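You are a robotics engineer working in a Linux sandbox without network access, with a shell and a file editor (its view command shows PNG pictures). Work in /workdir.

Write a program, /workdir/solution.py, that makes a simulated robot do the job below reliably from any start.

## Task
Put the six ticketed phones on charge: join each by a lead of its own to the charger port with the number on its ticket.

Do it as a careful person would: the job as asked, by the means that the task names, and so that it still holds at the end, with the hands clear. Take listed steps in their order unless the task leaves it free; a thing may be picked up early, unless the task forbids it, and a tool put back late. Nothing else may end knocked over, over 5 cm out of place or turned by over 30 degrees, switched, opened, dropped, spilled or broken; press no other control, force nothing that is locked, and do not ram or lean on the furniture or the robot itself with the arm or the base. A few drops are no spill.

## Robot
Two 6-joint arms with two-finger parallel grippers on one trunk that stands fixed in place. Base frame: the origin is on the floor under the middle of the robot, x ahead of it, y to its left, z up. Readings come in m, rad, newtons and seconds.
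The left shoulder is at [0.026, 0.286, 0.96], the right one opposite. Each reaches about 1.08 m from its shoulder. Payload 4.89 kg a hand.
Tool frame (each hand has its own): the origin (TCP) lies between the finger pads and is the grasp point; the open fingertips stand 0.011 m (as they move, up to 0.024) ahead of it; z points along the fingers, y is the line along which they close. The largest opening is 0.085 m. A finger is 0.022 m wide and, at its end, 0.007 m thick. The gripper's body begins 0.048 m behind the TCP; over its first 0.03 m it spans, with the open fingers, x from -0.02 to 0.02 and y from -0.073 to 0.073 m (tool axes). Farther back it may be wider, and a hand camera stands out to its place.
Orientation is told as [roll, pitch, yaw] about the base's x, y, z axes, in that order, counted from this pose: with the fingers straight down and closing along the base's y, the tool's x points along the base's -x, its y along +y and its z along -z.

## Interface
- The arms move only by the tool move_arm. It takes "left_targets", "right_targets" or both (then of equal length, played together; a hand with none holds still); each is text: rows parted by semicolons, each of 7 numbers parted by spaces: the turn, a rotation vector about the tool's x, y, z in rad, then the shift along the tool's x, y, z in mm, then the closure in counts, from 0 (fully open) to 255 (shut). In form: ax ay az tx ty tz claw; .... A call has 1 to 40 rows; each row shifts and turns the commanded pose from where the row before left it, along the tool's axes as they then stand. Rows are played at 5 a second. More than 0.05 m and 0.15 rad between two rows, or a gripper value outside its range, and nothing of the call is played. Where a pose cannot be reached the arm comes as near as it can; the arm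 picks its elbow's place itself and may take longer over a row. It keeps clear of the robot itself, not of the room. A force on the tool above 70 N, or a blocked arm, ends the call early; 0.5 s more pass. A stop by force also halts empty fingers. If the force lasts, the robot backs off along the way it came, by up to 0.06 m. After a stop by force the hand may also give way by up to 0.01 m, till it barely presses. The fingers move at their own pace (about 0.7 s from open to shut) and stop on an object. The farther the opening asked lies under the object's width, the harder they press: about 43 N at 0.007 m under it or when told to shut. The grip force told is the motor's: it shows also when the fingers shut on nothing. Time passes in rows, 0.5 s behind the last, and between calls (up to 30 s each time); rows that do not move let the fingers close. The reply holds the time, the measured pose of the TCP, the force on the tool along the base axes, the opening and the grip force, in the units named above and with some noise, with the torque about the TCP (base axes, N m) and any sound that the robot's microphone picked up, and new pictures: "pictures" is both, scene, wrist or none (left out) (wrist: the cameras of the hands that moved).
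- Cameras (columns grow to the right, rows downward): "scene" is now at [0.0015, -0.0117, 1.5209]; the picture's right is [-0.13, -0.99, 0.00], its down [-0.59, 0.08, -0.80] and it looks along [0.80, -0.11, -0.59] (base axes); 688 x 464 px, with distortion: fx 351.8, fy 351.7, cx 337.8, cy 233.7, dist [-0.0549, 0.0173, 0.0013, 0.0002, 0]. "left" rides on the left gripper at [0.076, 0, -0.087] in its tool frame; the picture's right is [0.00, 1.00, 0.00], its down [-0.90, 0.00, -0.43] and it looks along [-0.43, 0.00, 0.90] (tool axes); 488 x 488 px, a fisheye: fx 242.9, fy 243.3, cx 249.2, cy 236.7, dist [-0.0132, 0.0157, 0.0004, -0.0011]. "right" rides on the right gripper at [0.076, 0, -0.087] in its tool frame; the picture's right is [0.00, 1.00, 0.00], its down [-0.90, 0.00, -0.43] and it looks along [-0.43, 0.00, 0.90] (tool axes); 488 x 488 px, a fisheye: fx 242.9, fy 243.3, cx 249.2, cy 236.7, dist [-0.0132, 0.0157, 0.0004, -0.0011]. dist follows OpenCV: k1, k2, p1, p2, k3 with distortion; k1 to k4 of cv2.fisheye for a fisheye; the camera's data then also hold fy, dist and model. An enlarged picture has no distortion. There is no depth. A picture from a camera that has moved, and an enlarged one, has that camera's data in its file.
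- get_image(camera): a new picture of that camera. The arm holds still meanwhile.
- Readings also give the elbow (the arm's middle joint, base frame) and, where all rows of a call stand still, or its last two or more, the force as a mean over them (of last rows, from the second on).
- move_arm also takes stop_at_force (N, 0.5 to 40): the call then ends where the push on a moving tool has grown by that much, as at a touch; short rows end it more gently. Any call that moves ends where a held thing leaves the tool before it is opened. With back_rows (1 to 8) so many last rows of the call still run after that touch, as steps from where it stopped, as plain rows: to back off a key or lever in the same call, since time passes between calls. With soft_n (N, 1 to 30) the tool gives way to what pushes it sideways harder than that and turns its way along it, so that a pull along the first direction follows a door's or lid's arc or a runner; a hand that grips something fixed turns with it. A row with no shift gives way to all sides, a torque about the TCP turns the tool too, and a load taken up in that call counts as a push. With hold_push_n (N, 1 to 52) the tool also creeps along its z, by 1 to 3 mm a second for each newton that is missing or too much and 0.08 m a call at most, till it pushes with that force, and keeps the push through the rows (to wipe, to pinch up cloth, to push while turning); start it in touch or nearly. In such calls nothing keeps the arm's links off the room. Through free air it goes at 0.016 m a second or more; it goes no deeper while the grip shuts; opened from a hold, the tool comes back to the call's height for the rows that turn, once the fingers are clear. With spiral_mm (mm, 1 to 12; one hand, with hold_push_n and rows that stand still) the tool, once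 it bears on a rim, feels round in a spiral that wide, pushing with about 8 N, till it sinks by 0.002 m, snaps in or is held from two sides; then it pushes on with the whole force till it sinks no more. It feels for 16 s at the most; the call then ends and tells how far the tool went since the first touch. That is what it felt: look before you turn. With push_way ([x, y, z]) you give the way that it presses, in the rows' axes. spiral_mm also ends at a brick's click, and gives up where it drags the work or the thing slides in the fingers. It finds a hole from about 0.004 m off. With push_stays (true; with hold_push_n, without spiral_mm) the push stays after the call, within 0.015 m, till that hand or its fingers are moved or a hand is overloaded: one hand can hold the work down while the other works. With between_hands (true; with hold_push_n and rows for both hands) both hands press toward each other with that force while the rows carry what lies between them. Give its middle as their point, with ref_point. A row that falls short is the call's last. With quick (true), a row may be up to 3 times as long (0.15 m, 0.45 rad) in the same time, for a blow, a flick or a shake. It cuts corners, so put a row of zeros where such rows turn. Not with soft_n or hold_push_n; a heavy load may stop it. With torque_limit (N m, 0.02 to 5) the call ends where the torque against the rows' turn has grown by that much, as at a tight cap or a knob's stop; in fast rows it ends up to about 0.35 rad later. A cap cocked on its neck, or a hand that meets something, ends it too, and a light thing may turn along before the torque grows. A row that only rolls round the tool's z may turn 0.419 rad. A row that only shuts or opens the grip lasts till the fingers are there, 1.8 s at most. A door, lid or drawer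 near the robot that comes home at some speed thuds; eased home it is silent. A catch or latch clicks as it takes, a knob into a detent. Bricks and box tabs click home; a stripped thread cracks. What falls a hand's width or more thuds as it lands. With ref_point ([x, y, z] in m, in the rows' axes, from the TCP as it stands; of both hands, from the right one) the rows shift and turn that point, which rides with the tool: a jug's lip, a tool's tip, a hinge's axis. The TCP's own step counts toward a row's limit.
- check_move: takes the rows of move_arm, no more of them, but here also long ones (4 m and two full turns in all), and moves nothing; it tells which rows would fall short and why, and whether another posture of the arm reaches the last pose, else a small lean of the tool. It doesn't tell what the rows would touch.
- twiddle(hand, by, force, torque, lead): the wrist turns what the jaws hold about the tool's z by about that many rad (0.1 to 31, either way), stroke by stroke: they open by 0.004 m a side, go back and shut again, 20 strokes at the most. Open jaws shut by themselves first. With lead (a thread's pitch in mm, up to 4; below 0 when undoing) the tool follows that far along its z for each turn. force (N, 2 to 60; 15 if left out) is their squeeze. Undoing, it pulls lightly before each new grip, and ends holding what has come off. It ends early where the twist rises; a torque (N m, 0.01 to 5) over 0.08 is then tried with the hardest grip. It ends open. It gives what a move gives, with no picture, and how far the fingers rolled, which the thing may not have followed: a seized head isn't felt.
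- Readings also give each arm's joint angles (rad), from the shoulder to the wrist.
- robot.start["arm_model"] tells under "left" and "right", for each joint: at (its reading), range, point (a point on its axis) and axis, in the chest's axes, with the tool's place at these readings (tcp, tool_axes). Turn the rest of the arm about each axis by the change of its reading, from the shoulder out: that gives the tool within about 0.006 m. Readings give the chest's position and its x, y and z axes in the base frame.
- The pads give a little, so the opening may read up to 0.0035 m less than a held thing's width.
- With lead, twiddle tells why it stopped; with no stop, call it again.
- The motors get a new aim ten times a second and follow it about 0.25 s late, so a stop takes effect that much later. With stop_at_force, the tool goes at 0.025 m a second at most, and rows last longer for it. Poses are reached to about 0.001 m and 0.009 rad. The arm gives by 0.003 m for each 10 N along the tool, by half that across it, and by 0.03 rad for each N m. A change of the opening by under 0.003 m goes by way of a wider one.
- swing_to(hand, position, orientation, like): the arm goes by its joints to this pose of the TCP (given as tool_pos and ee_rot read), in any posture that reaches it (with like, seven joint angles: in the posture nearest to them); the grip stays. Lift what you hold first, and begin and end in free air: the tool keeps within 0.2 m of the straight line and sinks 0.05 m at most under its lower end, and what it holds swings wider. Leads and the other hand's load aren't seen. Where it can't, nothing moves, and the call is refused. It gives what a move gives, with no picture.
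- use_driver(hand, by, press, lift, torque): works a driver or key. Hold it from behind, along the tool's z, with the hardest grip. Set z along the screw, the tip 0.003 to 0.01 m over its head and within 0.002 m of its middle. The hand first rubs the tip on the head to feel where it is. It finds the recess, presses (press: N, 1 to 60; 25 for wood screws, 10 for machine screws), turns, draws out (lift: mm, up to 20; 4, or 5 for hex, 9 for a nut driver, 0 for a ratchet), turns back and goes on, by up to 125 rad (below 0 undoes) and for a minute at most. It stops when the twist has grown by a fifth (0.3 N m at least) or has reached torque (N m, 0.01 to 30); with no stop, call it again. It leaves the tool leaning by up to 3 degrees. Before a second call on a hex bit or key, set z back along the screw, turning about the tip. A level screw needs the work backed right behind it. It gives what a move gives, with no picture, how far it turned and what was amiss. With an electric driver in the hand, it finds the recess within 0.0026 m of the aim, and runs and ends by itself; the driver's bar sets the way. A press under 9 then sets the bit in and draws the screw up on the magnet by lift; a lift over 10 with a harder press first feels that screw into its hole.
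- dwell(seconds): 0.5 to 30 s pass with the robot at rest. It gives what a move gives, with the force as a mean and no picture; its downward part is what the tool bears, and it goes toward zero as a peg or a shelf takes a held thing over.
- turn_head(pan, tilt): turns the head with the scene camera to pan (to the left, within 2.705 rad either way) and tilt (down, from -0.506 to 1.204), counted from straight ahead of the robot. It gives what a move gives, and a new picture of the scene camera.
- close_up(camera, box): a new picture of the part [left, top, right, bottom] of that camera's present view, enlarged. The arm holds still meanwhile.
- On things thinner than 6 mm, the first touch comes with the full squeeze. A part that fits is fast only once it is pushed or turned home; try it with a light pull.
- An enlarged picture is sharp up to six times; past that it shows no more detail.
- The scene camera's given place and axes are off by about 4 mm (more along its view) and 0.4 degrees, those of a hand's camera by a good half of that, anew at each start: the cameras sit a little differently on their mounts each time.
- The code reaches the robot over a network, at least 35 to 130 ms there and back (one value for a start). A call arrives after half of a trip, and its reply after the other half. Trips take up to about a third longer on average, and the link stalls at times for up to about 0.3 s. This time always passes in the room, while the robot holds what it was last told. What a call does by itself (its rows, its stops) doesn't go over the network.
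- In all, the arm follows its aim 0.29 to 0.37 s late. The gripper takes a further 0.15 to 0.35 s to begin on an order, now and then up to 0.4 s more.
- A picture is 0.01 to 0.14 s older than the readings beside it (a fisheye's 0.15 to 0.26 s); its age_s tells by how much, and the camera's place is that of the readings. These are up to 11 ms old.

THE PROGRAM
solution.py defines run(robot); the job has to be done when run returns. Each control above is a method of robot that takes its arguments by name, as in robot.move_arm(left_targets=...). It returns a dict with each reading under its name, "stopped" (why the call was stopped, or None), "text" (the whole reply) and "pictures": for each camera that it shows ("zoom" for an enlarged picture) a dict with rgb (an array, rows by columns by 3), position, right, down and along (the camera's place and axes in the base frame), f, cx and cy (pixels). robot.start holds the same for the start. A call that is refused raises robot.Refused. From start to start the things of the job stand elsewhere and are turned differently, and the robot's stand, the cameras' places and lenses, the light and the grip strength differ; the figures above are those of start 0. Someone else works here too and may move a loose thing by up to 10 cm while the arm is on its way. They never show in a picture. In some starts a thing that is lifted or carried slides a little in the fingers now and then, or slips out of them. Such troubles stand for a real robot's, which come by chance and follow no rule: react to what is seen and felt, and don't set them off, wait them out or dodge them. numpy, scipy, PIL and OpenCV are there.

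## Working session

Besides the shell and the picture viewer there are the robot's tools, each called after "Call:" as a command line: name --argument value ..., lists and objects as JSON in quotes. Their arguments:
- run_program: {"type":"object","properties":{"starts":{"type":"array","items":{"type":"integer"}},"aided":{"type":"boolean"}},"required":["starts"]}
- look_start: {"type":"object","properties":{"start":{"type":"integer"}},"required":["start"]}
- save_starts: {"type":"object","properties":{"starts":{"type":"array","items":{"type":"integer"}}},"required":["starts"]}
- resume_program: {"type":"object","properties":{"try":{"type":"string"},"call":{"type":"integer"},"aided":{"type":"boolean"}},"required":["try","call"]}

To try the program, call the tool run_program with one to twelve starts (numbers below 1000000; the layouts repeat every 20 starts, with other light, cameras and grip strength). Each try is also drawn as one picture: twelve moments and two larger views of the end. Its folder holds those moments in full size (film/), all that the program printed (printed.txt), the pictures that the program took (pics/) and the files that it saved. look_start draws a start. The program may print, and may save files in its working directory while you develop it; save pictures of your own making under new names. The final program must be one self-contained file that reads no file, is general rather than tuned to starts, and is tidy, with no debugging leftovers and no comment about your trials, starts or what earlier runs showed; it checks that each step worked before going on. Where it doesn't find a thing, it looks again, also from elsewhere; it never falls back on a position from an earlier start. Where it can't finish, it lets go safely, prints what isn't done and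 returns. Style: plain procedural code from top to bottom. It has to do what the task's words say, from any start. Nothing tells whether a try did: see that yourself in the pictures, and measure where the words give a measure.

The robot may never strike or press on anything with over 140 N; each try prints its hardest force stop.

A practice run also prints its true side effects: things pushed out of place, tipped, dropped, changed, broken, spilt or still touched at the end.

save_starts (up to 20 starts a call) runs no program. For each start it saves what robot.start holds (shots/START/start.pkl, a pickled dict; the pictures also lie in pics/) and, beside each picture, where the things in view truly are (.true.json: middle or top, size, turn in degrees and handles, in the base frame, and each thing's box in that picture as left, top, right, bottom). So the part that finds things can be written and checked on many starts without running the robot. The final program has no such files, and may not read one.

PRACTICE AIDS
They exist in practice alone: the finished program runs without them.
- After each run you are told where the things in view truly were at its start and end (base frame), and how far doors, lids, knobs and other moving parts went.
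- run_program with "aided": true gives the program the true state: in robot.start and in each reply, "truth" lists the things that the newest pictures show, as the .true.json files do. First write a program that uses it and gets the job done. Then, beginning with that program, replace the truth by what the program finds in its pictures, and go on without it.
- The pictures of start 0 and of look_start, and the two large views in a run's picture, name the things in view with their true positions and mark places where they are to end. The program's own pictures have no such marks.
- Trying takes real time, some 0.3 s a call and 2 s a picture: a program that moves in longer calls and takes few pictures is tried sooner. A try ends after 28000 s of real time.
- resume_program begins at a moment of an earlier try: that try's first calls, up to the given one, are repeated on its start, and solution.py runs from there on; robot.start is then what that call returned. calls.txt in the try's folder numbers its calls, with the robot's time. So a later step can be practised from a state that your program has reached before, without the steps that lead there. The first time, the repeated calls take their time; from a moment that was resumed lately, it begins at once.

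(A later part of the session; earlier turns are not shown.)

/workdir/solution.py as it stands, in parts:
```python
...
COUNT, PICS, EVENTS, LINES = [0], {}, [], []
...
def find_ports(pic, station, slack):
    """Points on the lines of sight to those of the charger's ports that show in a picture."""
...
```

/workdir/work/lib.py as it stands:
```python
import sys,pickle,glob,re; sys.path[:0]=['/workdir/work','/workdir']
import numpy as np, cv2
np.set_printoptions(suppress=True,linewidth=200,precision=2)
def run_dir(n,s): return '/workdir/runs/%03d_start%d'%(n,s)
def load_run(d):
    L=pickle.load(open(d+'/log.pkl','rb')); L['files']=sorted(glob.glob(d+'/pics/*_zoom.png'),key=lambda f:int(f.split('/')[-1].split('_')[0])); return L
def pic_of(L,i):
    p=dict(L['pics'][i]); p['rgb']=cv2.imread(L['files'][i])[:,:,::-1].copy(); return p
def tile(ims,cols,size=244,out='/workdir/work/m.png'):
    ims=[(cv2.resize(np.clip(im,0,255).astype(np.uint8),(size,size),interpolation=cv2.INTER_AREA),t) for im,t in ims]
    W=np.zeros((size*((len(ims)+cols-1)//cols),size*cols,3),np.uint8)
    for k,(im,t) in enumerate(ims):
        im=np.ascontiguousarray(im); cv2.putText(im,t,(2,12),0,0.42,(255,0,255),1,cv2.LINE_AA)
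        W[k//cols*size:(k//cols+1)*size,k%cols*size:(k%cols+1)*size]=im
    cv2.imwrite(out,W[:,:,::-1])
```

Call:
run_program --starts '[152,172,159,179,153,173,148,168,124,144,125,127]'

```text
start 152: the program ran to its end; ended at 1580 s after 953 calls; force stops 0; side effects: none; picture: runs/015_start152/film.png
truly, at the start (base frame, m): white charging lead middle [0.516, 0.345, 0.742]; large white plug middle [0.612, 0.3, 0.744], turned -99.0 degrees; small white plug middle [0.619, 0.359, 0.743], turned -99.0 degrees; red charging lead middle [0.49, 0.178, 0.742]; large red plug middle [0.588, 0.139, 0.744], turned -95.0 degrees; small red plug middle [0.592, 0.198, 0.743], turned -95.0 degrees; black charging lead middle [0.509, 0.054, 0.742]; large black plug middle [0.61, 0.025, 0.744], turned -89.0 degrees; small black plug middle [0.609, 0.085, 0.743], turned -90.0 degrees; blue charging lead middle [0.519, -0.072, 0.745]; large blue plug middle [0.607, -0.015, 0.744], turned -75.0 degrees; small blue plug middle [0.622, -0.073, 0.743], turned -75.0 degrees; grey charging lead middle [0.448, -0.085, 0.742]; large grey plug middle [0.543, -0.041, 0.744], turned -82.0 degrees; small grey plug middle [0.551, -0.1, 0.743], turned -82.0 degrees; green charging lead middle [0.52, -0.228, 0.742]
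truly, at the end (base frame, m): white charging lead middle [0.574, 0.181, 0.756]; large white plug middle [0.653, 0.054, 0.762], turned -90.0 degrees; small white plug middle [0.653, 0.308, 0.764], turned -90.0 degrees; red charging lead middle [0.563, 0.128, 0.753]; large red plug middle [0.653, 0.028, 0.762], turned -90.0 degrees; small red plug middle [0.653, 0.228, 0.764], turned -90.0 degrees; black charging lead middle [0.554, 0.117, 0.75]; large black plug middle [0.653, 0.08, 0.762], turned -90.0 degrees; small black plug middle [0.653, 0.148, 0.764], turned -90.0 degrees; blue charging lead middle [0.549, -0.104, 0.746]; large blue plug middle [0.653, -0.05, 0.762], turned -90.0 degrees; small blue plug middle [0.604, -0.088, 0.745], turned -89.0 degrees; grey charging lead middle [0.563, -0.099, 0.752]; large grey plug middle [0.653, 0.002, 0.762], turned -90.0 degrees; small grey plug middle [0.653, -0.199, 0.764], turned -91.0 degrees; green charging lead middle [0.574, -0.152, 0.754]
Not done: the small plug of the blue lead is not home in its socket.

start 172: the program ran to its end; ended at 815 s after 464 calls; force stops 0; side effects: none; picture: runs/015_start172/film.png
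truly, at the start (base frame, m): white charging lead middle [0.516, 0.345, 0.742]; large white plug middle [0.612, 0.3, 0.744], turned -99.0 degrees; small white plug middle [0.619, 0.36, 0.743], turned -99.0 degrees; red charging lead middle [0.49, 0.178, 0.742]; large red plug middle [0.588, 0.139, 0.744], turned -95.0 degrees; small red plug middle [0.592, 0.199, 0.743], turned -95.0 degrees; black charging lead middle [0.509, 0.055, 0.742]; large black plug middle [0.61, 0.026, 0.744], turned -89.0 degrees; small black plug middle [0.609, 0.086, 0.743], turned -89.0 degrees; blue charging lead middle [0.519, -0.071, 0.745]; large blue plug middle [0.607, -0.015, 0.744], turned -75.0 degrees; small blue plug middle [0.622, -0.073, 0.743], turned -75.0 degrees; grey charging lead middle [0.448, -0.085, 0.742]; large grey plug middle [0.543, -0.041, 0.744], turned -82.0 degrees; small grey plug middle [0.551, -0.1, 0.743], turned -82.0 degrees; green charging lead middle [0.52, -0.228, 0.742]
truly, at the end (base frame, m): white charging lead middle [0.574, 0.182, 0.756]; large white plug middle [0.653, 0.054, 0.762], turned -90.0 degrees; small white plug middle [0.653, 0.308, 0.764], turned -90.0 degrees; red charging lead middle [0.562, 0.129, 0.753]; large red plug middle [0.653, 0.028, 0.762], turned -90.0 degrees; small red plug middle [0.653, 0.228, 0.764], turned -90.0 degrees; black charging lead middle [0.554, 0.118, 0.75]; large black plug middle [0.653, 0.08, 0.762], turned -90.0 degrees; small black plug middle [0.653, 0.148, 0.764], turned -90.0 degrees; blue charging lead middle [0.556, -0.098, 0.751]; large blue plug middle [0.653, -0.049, 0.762], turned -90.0 degrees; small blue plug middle [0.653, -0.118, 0.764], turned -90.0 degrees; grey charging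 lead middle [0.563, -0.099, 0.753]; large grey plug middle [0.653, 0.002, 0.762], turned -90.0 degrees; small grey plug middle [0.653, -0.197, 0.764], turned -90.0 degrees; green charging lead middle [0.574, -0.152, 0.756]

start 159: the program ran to its end; ended at 1197 s after 690 calls; force stops 0; side effects: none; picture: runs/015_start159/film.png
truly, at the start (base frame, m): white charging lead middle [0.508, 0.211, 0.742]; large white plug middle [0.598, 0.157, 0.744], turned -105.0 degrees; small white plug middle [0.612, 0.215, 0.743], turned -105.0 degrees; red charging lead middle [0.564, 0.151, 0.743]; large red plug middle [0.64, 0.077, 0.744], turned -114.0 degrees; small red plug middle [0.663, 0.133, 0.743], turned -114.0 degrees; black charging lead middle [0.541, 0.011, 0.743]; large black plug middle [0.617, -0.046, 0.745], turned -102.0 degrees; small black plug middle [0.653, 0.003, 0.743], turned -108.0 degrees; blue charging lead middle [0.548, -0.078, 0.743]; large blue plug middle [0.649, -0.1, 0.744], turned -118.0 degrees; small blue plug middle [0.623, -0.153, 0.743], turned -120.0 degrees; grey charging lead middle [0.472, -0.196, 0.741]; large grey plug middle [0.564, -0.145, 0.744], turned -78.0 degrees; small grey plug middle [0.576, -0.204, 0.743], turned -78.0 degrees; green charging lead middle [0.551, -0.275, 0.742]
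truly, at the end (base frame, m): white charging lead middle [0.625, 0.081, 0.754]; large white plug middle [0.703, -0.046, 0.763], turned -90.0 degrees; small white plug middle [0.703, 0.208, 0.764], turned -90.0 degrees; red charging lead middle [0.613, 0.032, 0.753]; large red plug middle [0.703, -0.072, 0.762], turned -90.0 degrees; small red plug middle [0.703, 0.127, 0.764], turned -90.0 degrees; black charging lead middle [0.606, 0.002, 0.749]; large black plug middle [0.703, -0.02, 0.762], turned -90.0 degrees; small black plug middle [0.703, 0.048, 0.764], turned -90.0 degrees; blue charging lead middle [0.634, -0.104, 0.751]; large blue plug middle [0.702, -0.151, 0.762], turned -86.0 degrees; small blue plug middle [0.687, -0.177, 0.75], turned -132.0 degrees; grey charging lead middle [0.613, -0.198, 0.751]; large grey plug middle [0.703, -0.098, 0.762], turned -90.0 degrees; small grey plug middle [0.703, -0.297, 0.764], turned -90.0 degrees; green charging lead middle [0.624, -0.251, 0.755]
Not done: the small plug of the blue lead is not home in its socket.

start 179: the program ran to its end; ended at 796 s after 463 calls; force stops 0; side effects: none; picture: runs/015_start179/film.png
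truly, at the start (base frame, m): white charging lead middle [0.508, 0.212, 0.742]; large white plug middle [0.598, 0.157, 0.744], turned -104.0 degrees; small white plug middle [0.612, 0.216, 0.743], turned -105.0 degrees; red charging lead middle [0.564, 0.151, 0.743]; large red plug middle [0.64, 0.077, 0.744], turned -114.0 degrees; small red plug middle [0.663, 0.133, 0.743], turned -114.0 degrees; black charging lead middle [0.541, 0.011, 0.743]; large black plug middle [0.617, -0.046, 0.745], turned -102.0 degrees; small black plug middle [0.653, 0.003, 0.743], turned -108.0 degrees; blue charging lead middle [0.548, -0.078, 0.743]; large blue plug middle [0.649, -0.1, 0.744], turned -118.0 degrees; small blue plug middle [0.623, -0.153, 0.743], turned -120.0 degrees; grey charging lead middle [0.472, -0.196, 0.741]; large grey plug middle [0.564, -0.145, 0.744], turned -78.0 degrees; small grey plug middle [0.576, -0.204, 0.743], turned -78.0 degrees; green charging lead middle [0.551, -0.275, 0.742]
truly, at the end (base frame, m): white charging lead middle [0.625, 0.081, 0.753]; large white plug middle [0.703, -0.046, 0.763], turned -90.0 degrees; small white plug middle [0.703, 0.208, 0.764], turned -90.0 degrees; red charging lead middle [0.613, 0.032, 0.752]; large red plug middle [0.703, -0.072, 0.762], turned -90.0 degrees; small red plug middle [0.703, 0.128, 0.764], turned -90.0 degrees; black charging lead middle [0.613, -0.016, 0.75]; large black plug middle [0.703, -0.02, 0.762], turned -90.0 degrees; small black plug middle [0.703, 0.048, 0.764], turned -90.0 degrees; blue charging lead middle [0.624, -0.139, 0.751]; large blue plug middle [0.703, -0.15, 0.762], turned -90.0 degrees; small blue plug middle [0.703, -0.218, 0.764], turned -90.0 degrees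; grey charging lead middle [0.613, -0.199, 0.751]; large grey plug middle [0.703, -0.098, 0.762], turned -90.0 degrees; small grey plug middle [0.703, -0.298, 0.764], turned -90.0 degrees; green charging lead middle [0.624, -0.251, 0.754]

start 153: the program ran to its end; ended at 933 s after 517 calls; force stops 0; side effects: none; picture: runs/015_start153/film.png
truly, at the start (base frame, m): white charging lead middle [0.605, 0.264, 0.742]; large white plug middle [0.704, 0.265, 0.744], turned -70.0 degrees; small white plug middle [0.697, 0.326, 0.743], turned -65.0 degrees; red charging lead middle [0.605, 0.171, 0.742]; large red plug middle [0.71, 0.14, 0.744], turned -94.0 degrees; small red plug middle [0.701, 0.196, 0.743], turned -90.0 degrees; black charging lead middle [0.654, 0.024, 0.743]; large black plug middle [0.759, 0.039, 0.744], turned -65.0 degrees; small black plug middle [0.733, 0.092, 0.743], turned -62.0 degrees; blue charging lead middle [0.632, -0.04, 0.743]; large blue plug middle [0.728, -0.011, 0.745], turned -93.0 degrees; small blue plug middle [0.737, -0.069, 0.743], turned -90.0 degrees; grey charging lead middle [0.567, -0.099, 0.741]; large grey plug middle [0.66, -0.048, 0.744], turned -79.0 degrees; small grey plug middle [0.671, -0.107, 0.743], turned -78.0 degrees; green charging lead middle [0.672, -0.269, 0.742]
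truly, at the end (base frame, m): white charging lead middle [0.725, 0.181, 0.754]; large white plug middle [0.803, 0.054, 0.762], turned -90.0 degrees; small white plug middle [0.803, 0.308, 0.764], turned -90.0 degrees; red charging lead middle [0.713, 0.128, 0.751]; large red plug middle [0.803, 0.028, 0.762], turned -90.0 degrees; small red plug middle [0.803, 0.228, 0.764], turned -90.0 degrees; black charging lead middle [0.73, 0.063, 0.751]; large black plug middle [0.803, 0.08, 0.762], turned -90.0 degrees; small black plug middle [0.803, 0.148, 0.764], turned -90.0 degrees; blue charging lead middle [0.712, -0.057, 0.75]; large blue plug middle [0.803, -0.05, 0.762], turned -89.0 degrees; small blue plug middle [0.803, -0.118, 0.764], turned -90.0 degrees; grey charging lead middle [0.713, -0.099, 0.751]; large grey plug middle [0.803, 0.002, 0.762], turned -90.0 degrees; small grey plug middle [0.803, -0.198, 0.764], turned -90.0 degrees; green charging lead middle [0.724, -0.151, 0.755]

start 173: the program ran to its end; ended at 1407 s after 773 calls; force stops 0; side effects: none; picture: runs/015_start173/film.png
truly, at the start (base frame, m): white charging lead middle [0.605, 0.264, 0.742]; large white plug middle [0.704, 0.265, 0.744], turned -70.0 degrees; small white plug middle [0.697, 0.326, 0.743], turned -65.0 degrees; red charging lead middle [0.605, 0.171, 0.742]; large red plug middle [0.71, 0.14, 0.744], turned -94.0 degrees; small red plug middle [0.701, 0.196, 0.743], turned -90.0 degrees; black charging lead middle [0.654, 0.024, 0.743]; large black plug middle [0.759, 0.039, 0.744], turned -65.0 degrees; small black plug middle [0.733, 0.092, 0.743], turned -62.0 degrees; blue charging lead middle [0.632, -0.04, 0.743]; large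 blue plug middle [0.728, -0.011, 0.745], turned -93.0 degrees; small blue plug middle [0.737, -0.069, 0.743], turned -90.0 degrees; grey charging lead middle [0.567, -0.099, 0.741]; large grey plug middle [0.66, -0.048, 0.744], turned -79.0 degrees; small grey plug middle [0.671, -0.107, 0.743], turned -78.0 degrees; green charging lead middle [0.672, -0.269, 0.742]
truly, at the end (base frame, m): white charging lead middle [0.725, 0.181, 0.755]; large white plug middle [0.803, 0.054, 0.762], turned -90.0 degrees; small white plug middle [0.803, 0.308, 0.764], turned -90.0 degrees; red charging lead middle [0.713, 0.129, 0.752]; large red plug middle [0.803, 0.028, 0.762], turned -90.0 degrees; small red plug middle [0.803, 0.228, 0.764], turned -90.0 degrees; black charging lead middle [0.732, 0.062, 0.751]; large black plug middle [0.803, 0.08, 0.762], turned -90.0 degrees; small black plug middle [0.803, 0.148, 0.763], turned -89.0 degrees; blue charging lead middle [0.711, -0.057, 0.75]; large blue plug middle [0.803, -0.05, 0.762], turned -91.0 degrees; small blue plug middle [0.803, -0.118, 0.764], turned -90.0 degrees; grey charging lead middle [0.713, -0.098, 0.75]; large grey plug middle [0.802, 0.002, 0.762], turned -88.0 degrees; small grey plug middle [0.803, -0.198, 0.764], turned -90.0 degrees; green charging lead middle [0.724, -0.151, 0.754]

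start 148: the program ran to its end; ended at 793 s after 445 calls; force stops 0; side effects: none; picture: runs/015_start148/film.png
truly, at the start (base frame, m): white charging lead middle [0.597, 0.213, 0.743]; large white plug middle [0.703, 0.215, 0.744], turned -72.0 degrees; small white plug middle [0.683, 0.273, 0.743], turned -74.0 degrees; red charging lead middle [0.595, 0.16, 0.743]; large red plug middle [0.688, 0.109, 0.744], turned -101.0 degrees; small red plug middle [0.698, 0.169, 0.744], turned -102.0 degrees; black charging lead middle [0.591, -0.032, 0.743]; large black plug middle [0.696, 0.011, 0.744], turned -55.0 degrees; small black plug middle [0.64, 0.054, 0.743], turned -50.0 degrees; blue charging lead middle [0.59, -0.058, 0.743]; large blue plug middle [0.694, -0.044, 0.745], turned -94.0 degrees; small blue plug middle [0.685, -0.103, 0.743], turned -99.0 degrees; grey charging lead middle [0.547, -0.233, 0.742]; large grey plug middle [0.641, -0.185, 0.744], turned -80.0 degrees; small grey plug middle [0.651, -0.245, 0.743], turned -80.0 degrees; green charging lead middle [0.618, -0.356, 0.742]
truly, at the end (base frame, m): white charging lead middle [0.685, 0.135, 0.761]; large white plug middle [0.753, 0.004, 0.762], turned -90.0 degrees; small white plug middle [0.753, 0.258, 0.764], turned -90.0 degrees; red charging lead middle [0.685, 0.068, 0.756]; large red plug middle [0.753, -0.022, 0.762], turned -90.0 degrees; small red plug middle [0.752, 0.177, 0.764], turned -89.0 degrees; black charging lead middle [0.671, 0.022, 0.75]; large black plug middle [0.753, 0.03, 0.762], turned -90.0 degrees; small black plug middle [0.753, 0.098, 0.764], turned -90.0 degrees; blue charging lead middle [0.665, -0.099, 0.751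]; large blue plug middle [0.753, -0.099, 0.762], turned -90.0 degrees; small blue plug middle [0.753, -0.167, 0.764], turned -90.0 degrees; grey charging lead middle [0.663, -0.148, 0.752]; large grey plug middle [0.753, -0.047, 0.762], turned -90.0 degrees; small grey plug middle [0.753, -0.247, 0.764], turned -90.0 degrees; green charging lead middle [0.674, -0.201, 0.755]

start 168: the program ran to its end; ended at 35 s after 24 calls; force stops 0; side effects: none; picture: runs/015_start168/film.png
truly, at the start (base frame, m): white charging lead middle [0.597, 0.213, 0.743]; large white plug middle [0.703, 0.215, 0.744], turned -72.0 degrees; small white plug middle [0.683, 0.273, 0.743], turned -74.0 degrees; red charging lead middle [0.595, 0.16, 0.743]; large red plug middle [0.688, 0.109, 0.744], turned -102.0 degrees; small red plug middle [0.698, 0.169, 0.744], turned -102.0 degrees; black charging lead middle [0.591, -0.032, 0.743]; large black plug middle [0.696, 0.011, 0.744], turned -55.0 degrees; small black plug middle [0.64, 0.053, 0.743], turned -50.0 degrees; blue charging lead middle [0.59, -0.058, 0.743]; large blue plug middle [0.694, -0.045, 0.745], turned -94.0 degrees; small blue plug middle [0.685, -0.103, 0.743], turned -99.0 degrees; grey charging lead middle [0.547, -0.233, 0.742]; large grey plug middle [0.641, -0.186, 0.744], turned -80.0 degrees; small grey plug middle [0.651, -0.245, 0.743], turned -80.0 degrees; green charging lead middle [0.618, -0.356, 0.742]
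truly, at the end (base frame, m): white charging lead middle [0.597, 0.213, 0.743]; large white plug middle [0.703, 0.215, 0.744], turned -72.0 degrees; small white plug middle [0.683, 0.273, 0.743], turned -74.0 degrees; red charging lead middle [0.595, 0.16, 0.743]; large red plug middle [0.688, 0.109, 0.744], turned -102.0 degrees; small red plug middle [0.698, 0.169, 0.744], turned -102.0 degrees; black charging lead middle [0.591, -0.032, 0.743]; large black plug middle [0.696, 0.011, 0.744], turned -55.0 degrees; small black plug middle [0.64, 0.053, 0.743], turned -50.0 degrees; blue charging lead middle [0.59, -0.058, 0.743]; large blue plug middle [0.694, -0.045, 0.745], turned -94.0 degrees; small blue plug middle [0.685, -0.103, 0.743], turned -99.0 degrees; grey charging lead middle [0.547, -0.233, 0.742]; large grey plug middle [0.641, -0.186, 0.744], turned -80.0 degrees; small grey plug middle [0.651, -0.245, 0.743], turned -80.0 degrees; green charging lead middle [0.618, -0.356, 0.742]
The charger and the phones could not be found and measured.
Not done: the large plug of the white lead is not home in its socket.
Not done: the small plug of the white lead is not home in its socket.
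Not done: the large plug of the grey lead is not home in its socket.
Not done: the small plug of the grey lead is not home in its socket.
Not done: the large plug of the black lead is not home in its socket.
Not done: the small plug of the black lead is not home in its socket.
Not done: the large plug of the red lead is not home in its socket.
Not done: the small plug of the red lead is not home in its socket.
Not done: the large plug of the blue lead is not home in its socket.
Not done: the small plug of the blue lead is not home in its socket.
Not done: the large plug of the green lead is not home in its socket.
Not done: the small plug of the green lead is not home in its socket.

start 124: the program ran to its end; ended at 1103 s after 642 calls; force stops 0; side effects: none; picture: runs/015_start124/film.png
truly, at the start (base frame, m): white charging lead middle [0.506, 0.223, 0.74]; large white plug middle [0.607, 0.193, 0.744], turned -90.0 degrees; small white plug middle [0.606, 0.253, 0.743], turned -90.0 degrees; red charging lead middle [0.61, 0.235, 0.745]; large red plug middle [0.7, 0.181, 0.744], turned -105.0 degrees; small red plug middle [0.714, 0.24, 0.743], turned -105.0 degrees; black charging lead middle [0.57, 0.02, 0.742]; large black plug middle [0.673, 0.039, 0.744], turned -61.0 degrees; small black plug middle [0.646, 0.093, 0.743], turned -64.0 degrees; blue charging lead middle [0.593, -0.043, 0.744]; large blue plug middle [0.699, -0.029, 0.744], turned -96.0 degrees; small blue plug middle [0.686, -0.087, 0.743], turned -100.0 degrees; grey charging lead middle [0.614, -0.162, 0.742]; large grey plug middle [0.715, -0.131, 0.744], turned -89.0 degrees; small grey plug middle [0.714, -0.191, 0.743], turned -89.0 degrees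; green charging lead middle [0.548, -0.315, 0.742]
truly, at the end (base frame, m): white charging lead middle [0.676, 0.184, 0.754]; large white plug middle [0.752, 0.055, 0.763], turned -93.0 degrees; small white plug middle [0.753, 0.308, 0.764], turned -90.0 degrees; red charging lead middle [0.672, 0.149, 0.751]; large red plug middle [0.753, 0.028, 0.761], turned -90.0 degrees; small red plug middle [0.753, 0.228, 0.764], turned -90.0 degrees; black charging lead middle [0.654, 0.116, 0.749]; large black plug middle [0.753, 0.08, 0.762], turned -91.0 degrees; small black plug middle [0.753, 0.148, 0.764], turned -90.0 degrees; blue charging lead middle [0.654, -0.086, 0.75]; large blue plug middle [0.753, -0.05, 0.762], turned -90.0 degrees; small blue plug middle [0.753, -0.117, 0.764], turned -90.0 degrees; grey charging lead middle [0.663, -0.099, 0.753]; large grey plug middle [0.753, 0.002, 0.762], turned -90.0 degrees; small grey plug middle [0.753, -0.197, 0.764], turned -90.0 degrees; green charging lead middle [0.674, -0.151, 0.756]

start 144: the program ran to its end; ended at 909 s after 529 calls; force stops 0; side effects: none; picture: runs/015_start144/film.png
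truly, at the start (base frame, m): white charging lead middle [0.506, 0.223, 0.74]; large white plug middle [0.607, 0.193, 0.744], turned -90.0 degrees; small white plug middle [0.606, 0.253, 0.743], turned -90.0 degrees; red charging lead middle [0.61, 0.235, 0.745]; large red plug middle [0.7, 0.181, 0.744], turned -105.0 degrees; small red plug middle [0.714, 0.24, 0.743], turned -105.0 degrees; black charging lead middle [0.57, 0.02, 0.742]; large black plug middle [0.673, 0.039, 0.744], turned -61.0 degrees; small black plug middle [0.646, 0.093, 0.743], turned -64.0 degrees; blue charging lead middle [0.593, -0.043, 0.744]; large blue plug middle [0.699, -0.029, 0.744], turned -96.0 degrees; small blue plug middle [0.686, -0.087, 0.743], turned -100.0 degrees; grey charging lead middle [0.614, -0.162, 0.742]; large grey plug middle [0.715, -0.131, 0.744], turned -89.0 degrees; small grey plug middle [0.714, -0.191, 0.743], turned -89.0 degrees; green charging lead middle [0.548, -0.315, 0.742]
truly, at the end (base frame, m): white charging lead middle [0.675, 0.182, 0.755]; large white plug middle [0.752, 0.055, 0.763], turned -93.0 degrees; small white plug middle [0.753, 0.308, 0.764], turned -90.0 degrees; red charging lead middle [0.671, 0.149, 0.752]; large red plug middle [0.753, 0.028, 0.761], turned -90.0 degrees; small red plug middle [0.753, 0.228, 0.764], turned -90.0 degrees; black charging lead middle [0.654, 0.115, 0.75]; large black plug middle [0.753, 0.08, 0.762], turned -90.0 degrees; small black plug middle [0.753, 0.148, 0.764], turned -90.0 degrees; blue charging lead middle [0.654, -0.087, 0.75]; large blue plug middle [0.753, -0.05, 0.762], turned -90.0 degrees; small blue plug middle [0.753, -0.118, 0.764], turned -90.0 degrees; grey charging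 lead middle [0.663, -0.098, 0.753]; large grey plug middle [0.753, 0.002, 0.762], turned -90.0 degrees; small grey plug middle [0.753, -0.198, 0.764], turned -90.0 degrees; green charging lead middle [0.674, -0.152, 0.756]

start 125: the program ran to its end; ended at 838 s after 497 calls; force stops 0; side effects: none; picture: runs/015_start125/film.png
truly, at the start (base frame, m): white charging lead middle [0.554, 0.099, 0.742]; large white plug middle [0.659, 0.11, 0.744], turned -67.0 degrees; small white plug middle [0.635, 0.165, 0.743], turned -67.0 degrees; red charging lead middle [0.5, -0.02, 0.742]; large red plug middle [0.605, -0.003, 0.744], turned -64.0 degrees; small red plug middle [0.577, 0.05, 0.743], turned -64.0 degrees; black charging lead middle [0.518, -0.102, 0.742]; large black plug middle [0.622, -0.113, 0.744], turned -80.0 degrees; small black plug middle [0.611, -0.055, 0.743], turned -79.0 degrees; blue charging lead middle [0.544, -0.215, 0.742]; large blue plug middle [0.631, -0.16, 0.744], turned -70.0 degrees; small blue plug middle [0.651, -0.217, 0.743], turned -70.0 degrees; grey charging lead middle [0.48, -0.299, 0.742]; large grey plug middle [0.576, -0.255, 0.744], turned -82.0 degrees; small grey plug middle [0.583, -0.315, 0.743], turned -82.0 degrees; green charging lead middle [0.473, -0.454, 0.742]
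truly, at the end (base frame, m): white charging lead middle [0.624, 0.032, 0.756]; large white plug middle [0.703, -0.096, 0.762], turned -90.0 degrees; small white plug middle [0.703, 0.158, 0.764], turned -90.0 degrees; red charging lead middle [0.612, -0.021, 0.752]; large red plug middle [0.703, -0.122, 0.761], turned -90.0 degrees; small red plug middle [0.703, 0.078, 0.764], turned -90.0 degrees; black charging lead middle [0.603, -0.037, 0.75]; large black plug middle [0.703, -0.07, 0.761], turned -90.0 degrees; small black plug middle [0.703, -0.002, 0.764], turned -90.0 degrees; blue charging lead middle [0.603, -0.229, 0.75]; large blue plug middle [0.703, -0.2, 0.762], turned -90.0 degrees; small blue plug middle [0.703, -0.268, 0.764], turned -90.0 degrees; grey charging lead middle [0.613, -0.249, 0.753]; large grey plug middle [0.703, -0.148, 0.762], turned -90.0 degrees; small grey plug middle [0.703, -0.348, 0.764], turned -90.0 degrees; green charging lead middle [0.624, -0.302, 0.755]

start 127: the program ran to its end; ended at 844 s after 459 calls; force stops 0; side effects: none; picture: runs/015_start127/film.png
truly, at the start (base frame, m): white charging lead middle [0.616, 0.412, 0.742]; large white plug middle [0.712, 0.368, 0.744], turned -98.0 degrees; small white plug middle [0.719, 0.428, 0.743], turned -98.0 degrees; red charging lead middle [0.589, 0.217, 0.742]; large red plug middle [0.692, 0.19, 0.744], turned -90.0 degrees; small red plug middle [0.688, 0.249, 0.743], turned -88.0 degrees; black charging lead middle [0.563, 0.156, 0.743]; large black plug middle [0.645, 0.084, 0.744], turned -122.0 degrees; small black plug middle [0.663, 0.141, 0.743], turned -115.0 degrees; blue charging lead middle [0.588, 0.001, 0.742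]; large blue plug middle [0.689, 0.031, 0.744], turned -90.0 degrees; small blue plug middle [0.687, -0.029, 0.743], turned -90.0 degrees; grey charging lead middle [0.56, -0.139, 0.742]; large grey plug middle [0.646, -0.079, 0.744], turned -72.0 degrees; small grey plug middle [0.664, -0.136, 0.743], turned -72.0 degrees; green charging lead middle [0.617, -0.255, 0.742]
truly, at the end (base frame, m): white charging lead middle [0.674, 0.231, 0.756]; large white plug middle [0.753, 0.104, 0.762], turned -90.0 degrees; small white plug middle [0.753, 0.358, 0.764], turned -90.0 degrees; red charging lead middle [0.662, 0.179, 0.753]; large red plug middle [0.753, 0.078, 0.762], turned -90.0 degrees; small red plug middle [0.753, 0.278, 0.764], turned -90.0 degrees; black charging lead middle [0.654, 0.167, 0.75]; large black plug middle [0.753, 0.13, 0.762], turned -90.0 degrees; small black plug middle [0.753, 0.198, 0.764], turned -90.0 degrees; blue charging lead middle [0.654, -0.037, 0.75]; large blue plug middle [0.753, 0.0, 0.762], turned -89.0 degrees; small blue plug middle [0.753, -0.068, 0.764], turned -90.0 degrees; grey charging lead middle [0.663, -0.048, 0.753]; large grey plug middle [0.753, 0.052, 0.762], turned -90.0 degrees; small grey plug middle [0.753, -0.148, 0.764], turned -90.0 degrees; green charging lead middle [0.674, -0.101, 0.757]
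```

```bash
cd /workdir && cat runs/015_start168/log.txt | cut -c1-200; cat runs/015_start168/calls.txt | tr '\n' ';'; ls runs/015_start168/pics; cd work; python3 - <<'EOF'
from lib import *
fs=sorted(glob.glob('/workdir/runs/015_start168/pics/*.png'))
ims=[]
for f in fs:
    im=cv2.imread(f)[:,:,::-1]; h,w=im.shape[:2]; s=max(h,w); W=np.zeros((s,s,3),np.uint8); W[:h,:w]=im; ims.append((W,f.split('/')[-1]))
tile(ims,4,350)
EOF
```

```text
  mv l 2.40 [ 0.5  0.6 -0.3] [ 2. -2.  0.] [0.1, 0.2, -0.6] 85.20 c85.0 g0.0  
  mv r 2.40 [ 1.3 -2.1 -2.7] [-3. -3. -0.] [-0.6, -0.1, 1.0] 85.20 c85.0 g0.1  
row score 0.92 scale 1.017
digits [2 3 1 6 4 5] [0.95 0.93 0.94 0.94 0.95 0.91] [0.49 0.53 0.32 0.67 0.11 0.67]
digits [1 2 3 4 5 6] [0.35 0.76 0.72 0.63 0.56 0.65] [0.32 0.36 0.4  0.21 0.47 0.48]
  mv l 10.30 [-1.82 -1.98  0.31] [-2.07  1.   -0.09] [0.6, 0.0, 0.5] 85.20 c85.0 g0.0  
ports 4 0.26
  mv l 13.00 [0.19 0.17 0.83] [2.66 4.   0.58] [0.2, 0.0, 0.2] 85.20 c85.0 g0.0  
ports 5 0.34
  mv l 15.60 [ 1.    0.56 -0.14] [-1.58 -1.    0.77] [0.5, -1.5, 1.4] 85.20 c85.0 g0.0  
ports 4 0.28
  mv l 18.30 [-0.72 -0.48  0.17] [ 3.38 -2.01 -3.05] [-0.2, -0.2, -0.1] 85.20 c85.0 g0.0  
ports 1 0.18
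  mv l 21.20 [-1.32  1.52  0.21] [-3.09  1.   -4.08] [0.5, -0.5, 0.7] 85.20 c85.0 g0.0  
ports 5 0.26
  mv l 23.90 [-0.81  0.97 -0.27] [-0.84 -4.   -0.74] [-0.1, -0.7, -0.1] 85.20 c85.0 g0.0  
ports 5 0.35
  mv l 26.70 [-0.1   0.26  0.06] [ 3.31 -3.    6.04] [0.9, 0.1, -0.5] 85.20 c85.0 g0.1  
ports 5 0.28
  mv l 29.40 [-0.12 -0.78  0.27] [-3.02  1.   -0.11] [-0.4, 0.6, -0.6] 85.20 c85.0 g0.1  
ports 1 0.18
1 2.4 s move_arm;2 3.5 s turn_head;3 3.6 s close_up;4 5.9 s close_up;5 6.0 s close_up;6 6.1 s close_up;7 10.3 s move_arm;8 10.4 s close_up;9 13.0 s move_arm;10 13.1 s close_up;11 15.6 s move_arm;12 15.7 s close_up;13 18.3 s move_arm;14 18.4 s close_up;15 21.2 s move_arm;16 21.3 s close_up;17 23.9 s move_arm;18 24.0 s close_up;19 26.7 s move_arm;20 26.8 s close_up;21 29.4 s move_arm;22 29.5 s close_up;23 30.9 s dwell;24 34.7 s move_arm;000_left.json
000_left.png
000_right.json
000_right.png
000_scene.json
000_scene.png
002_scene.json
002_scene.png
003_zoom.json
003_zoom.png
004_zoom.json
004_zoom.png
005_zoom.json
005_zoom.png
006_zoom.json
006_zoom.png
009_zoom.json
009_zoom.png
011_zoom.json
011_zoom.png
014_zoom.json
014_zoom.png
016_zoom.json
016_zoom.png
019_zoom.json
019_zoom.png
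021_zoom.json
021_zoom.png
024_zoom.json
024_zoom.png
026_zoom.json
026_zoom.png
```

View /workdir/work/m.png

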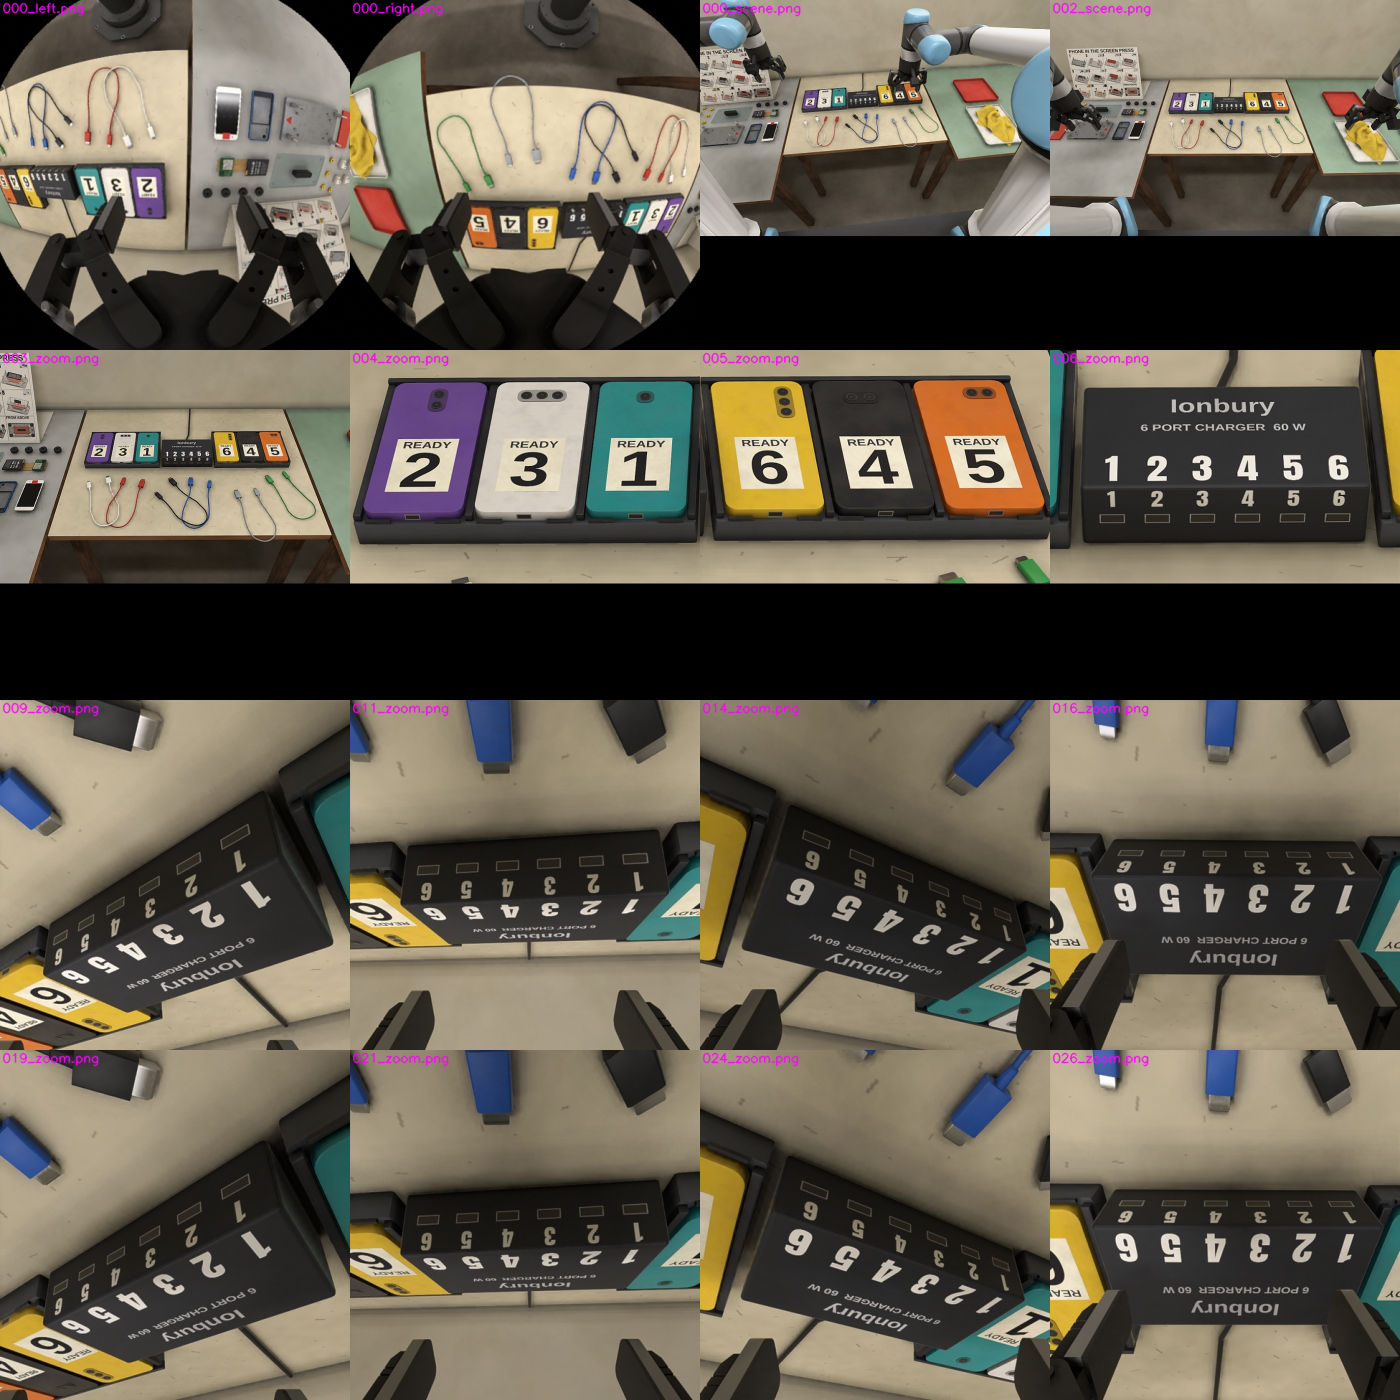

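```bash
cd /workdir/work && python3 - <<'EOF'
from lib import *
import solution as S
L=load_run(run_dir(15,168)); st=L['job']['station']; print(st)
for i in (4,5,6,7):
    p=pic_of(L,i)
    out=[]
    for dx in np.arange(-30,31,5):
        s=dict(st,origin=st['origin']+[dx/1000,0,0]); S.LINES.clear(); S.find_ports(p,s,0.025); out.append('%d:%s'%(dx,S.LINES[-1][6:]))
    print(i,out)
import os
for f in sorted(glob.glob('/workdir/runs/01[0-5]_*/log.txt')):
    ls=open(f).read().split('\n')
    print(f[14:27],[l[10:] for l in ls if l.startswith('row')],' '.join(l[6:].replace(' 0.','/.').replace(' 1.','/1.') for l in ls if l.startswith('ports'))) if any(l.startswith('ports') and (l[6]!='6' or float(l[8:])<0.6) for l in ls) else 0
EOF
```

```text
{'origin': array([ 0.79, -0.04,  0.74]), 'yaw': np.float64(0.008882686568679925), 'tickets': [2, 3, 1, 6, 4, 5], 'port_numbers': [1, 2, 3, 4, 5, 6], 'sockets': []}
4 ['-30:6 0.43', '-25:6 0.67', '-20:6 0.99', '-15:6 0.86', '-10:6 0.52', '-5:4 0.34', '0:4 0.26', '5:3 0.27', '10:2 0.22', '15:1 0.18', '20:0 0.17', '25:1 0.18', '30:3 0.21']
5 ['-30:6 0.64', '-25:6 0.96', '-20:6 1.25', '-15:6 1.10', '-10:6 0.70', '-5:6 0.50', '0:5 0.34', '5:6 0.31', '10:3 0.30', '15:3 0.35', '20:4 0.38', '25:4 0.38', '30:4 0.38']
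6 ['-30:6 0.57', '-25:6 0.81', '-20:6 1.05', '-15:6 0.85', '-10:6 0.51', '-5:5 0.36', '0:4 0.28', '5:5 0.31', '10:2 0.20', '15:1 0.20', '20:1 0.19', '25:3 0.25', '30:4 0.25']
7 ['-30:6 0.33', '-25:6 0.43', '-20:6 0.78', '-15:6 0.52', '-10:5 0.31', '-5:5 0.28', '0:1 0.18', '5:1 0.19', '10:1 0.18', '15:1 0.17', '20:0 0.16', '25:1 0.29', '30:3 0.26']
010_start22/l ['0.92 scale 0.991'] 6/.55 6/.96 6/.79 6/.64 6/.99 6/1.08 6/.94 6/.79
010_start29/l ['0.92 scale 1.004'] 3/.31 6/.47 6/1.07 6/.92 6/1.00 6/1.28 6/1.16 6/.95
010_start37/l ['0.91 scale 0.991'] 6/.57 6/1.17 6/1.04 6/.85 6/1.26 6/1.37 6/1.27 6/1.11
011_start28/l ['0.93 scale 0.995'] 6/.57 6/1.12 6/1.02 6/.79 6/1.05 6/1.22 6/1.11 6/.96
011_start30/l ['0.92 scale 0.988'] 6/.46 6/.78 6/.65 6/.50 6/.87 6/1.08 6/.89 6/.75
011_start40/l ['0.92 scale 1.006'] 6/.58 6/1.18 6/1.03 6/.84 6/1.07 6/1.17 6/1.12 6/.93
011_start45/l ['0.91 scale 0.993'] 6/.70 6/1.03 6/.89 6/.75 6/.67 6/.80 6/.72 6/.57
011_start52/l ['0.92 scale 0.994'] 6/.47 6/.73 6/.59 6/.45 6/.96 6/1.15 6/1.02 6/.85
011_start58/l ['0.93 scale 0.993'] 6/1.09 6/1.33 6/1.29 6/1.14 6/.69 6/.76 6/.68 6/.54
012_start41/l ['0.93 scale 0.994'] 6/.51 6/.88 6/.80 6/.65 6/1.23 6/1.33 6/1.30 6/1.12
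012_start42/l ['0.92 scale 0.991'] 6/.59 6/1.34 6/1.21 6/1.05 6/.83 6/.95 6/.80 6/.68
012_start47/l ['0.92 scale 1.000'] 6/.81 6/1.17 6/1.06 6/.88 6/.73 6/.84 6/.72 6/.57
012_start65/l ['0.92 scale 1.005'] 6/1.11 6/1.36 6/1.26 6/1.12 6/.65 6/.83 6/.76 6/.57
012_start73/l ['0.92 scale 0.996'] 6/.61 6/1.03 6/.92 6/.73 6/.71 6/.80 6/.66 6/.54
013_start101/ ['0.91 scale 0.988'] 6/.49 6/1.11 6/.98 6/.81 6/.80 6/.98 6/.89 6/.69
013_start102/ ['0.91 scale 0.984'] 6/.39 6/.85 6/.70 6/.55 6/1.44 6/1.53 6/1.47 6/1.28
013_start113/ ['0.92 scale 0.995'] 6/.65 6/1.05 6/.91 6/.69 6/.64 6/.71 6/.61 6/.47
013_start116/ ['0.89 scale 0.985'] 6/.56 6/.92 6/.80 6/.63 6/1.06 6/1.21 6/1.15 6/.97
013_start117/ ['0.92 scale 0.985'] 5/.44 6/.57 6/.74 6/.57 6/.77 6/.87 6/.74 6/.59
014_start108/ ['0.93 scale 0.994'] 6/.47 6/.98 6/.84 6/.64 6/1.16 6/1.36 6/1.30 6/1.06
014_start109/ ['0.92 scale 0.986'] 6/.52 6/1.47 6/1.33 6/1.20 6/1.31 6/1.45 6/1.29 6/1.15
014_start111/ ['0.92 scale 1.005'] 6/.46 6/.85 6/.73 6/.56 6/.63 6/.72 6/.61 6/.49
014_start133/ ['0.93 scale 0.999'] 6/.54 6/1.33 6/1.20 6/1.00 6/.89 6/1.06 6/.92 6/.78
014_start139/ ['0.92 scale 1.006'] 6/.56 6/1.30 6/1.17 6/1.02 6/1.21 6/1.49 6/1.43 6/1.33
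015_start127/ ['0.92 scale 0.997'] 6/.49 6/.75 6/.65 6/.52 6/1.03 6/1.20 6/1.04 6/.93
015_start152/ ['0.91 scale 1.001'] 6/.56 6/.85 6/.72 6/.55 6/.72 6/.95 6/.81 6/.68
015_start168/ ['0.92 scale 1.017'] 4/.26 5/.34 4/.28 1/.18 5/.26 5/.35 5/.28 1/.18
015_start173/ ['0.91 scale 0.995'] 6/.47 6/.83 6/.74 6/.57 6/.76 6/.92 6/.78 6/.64
```

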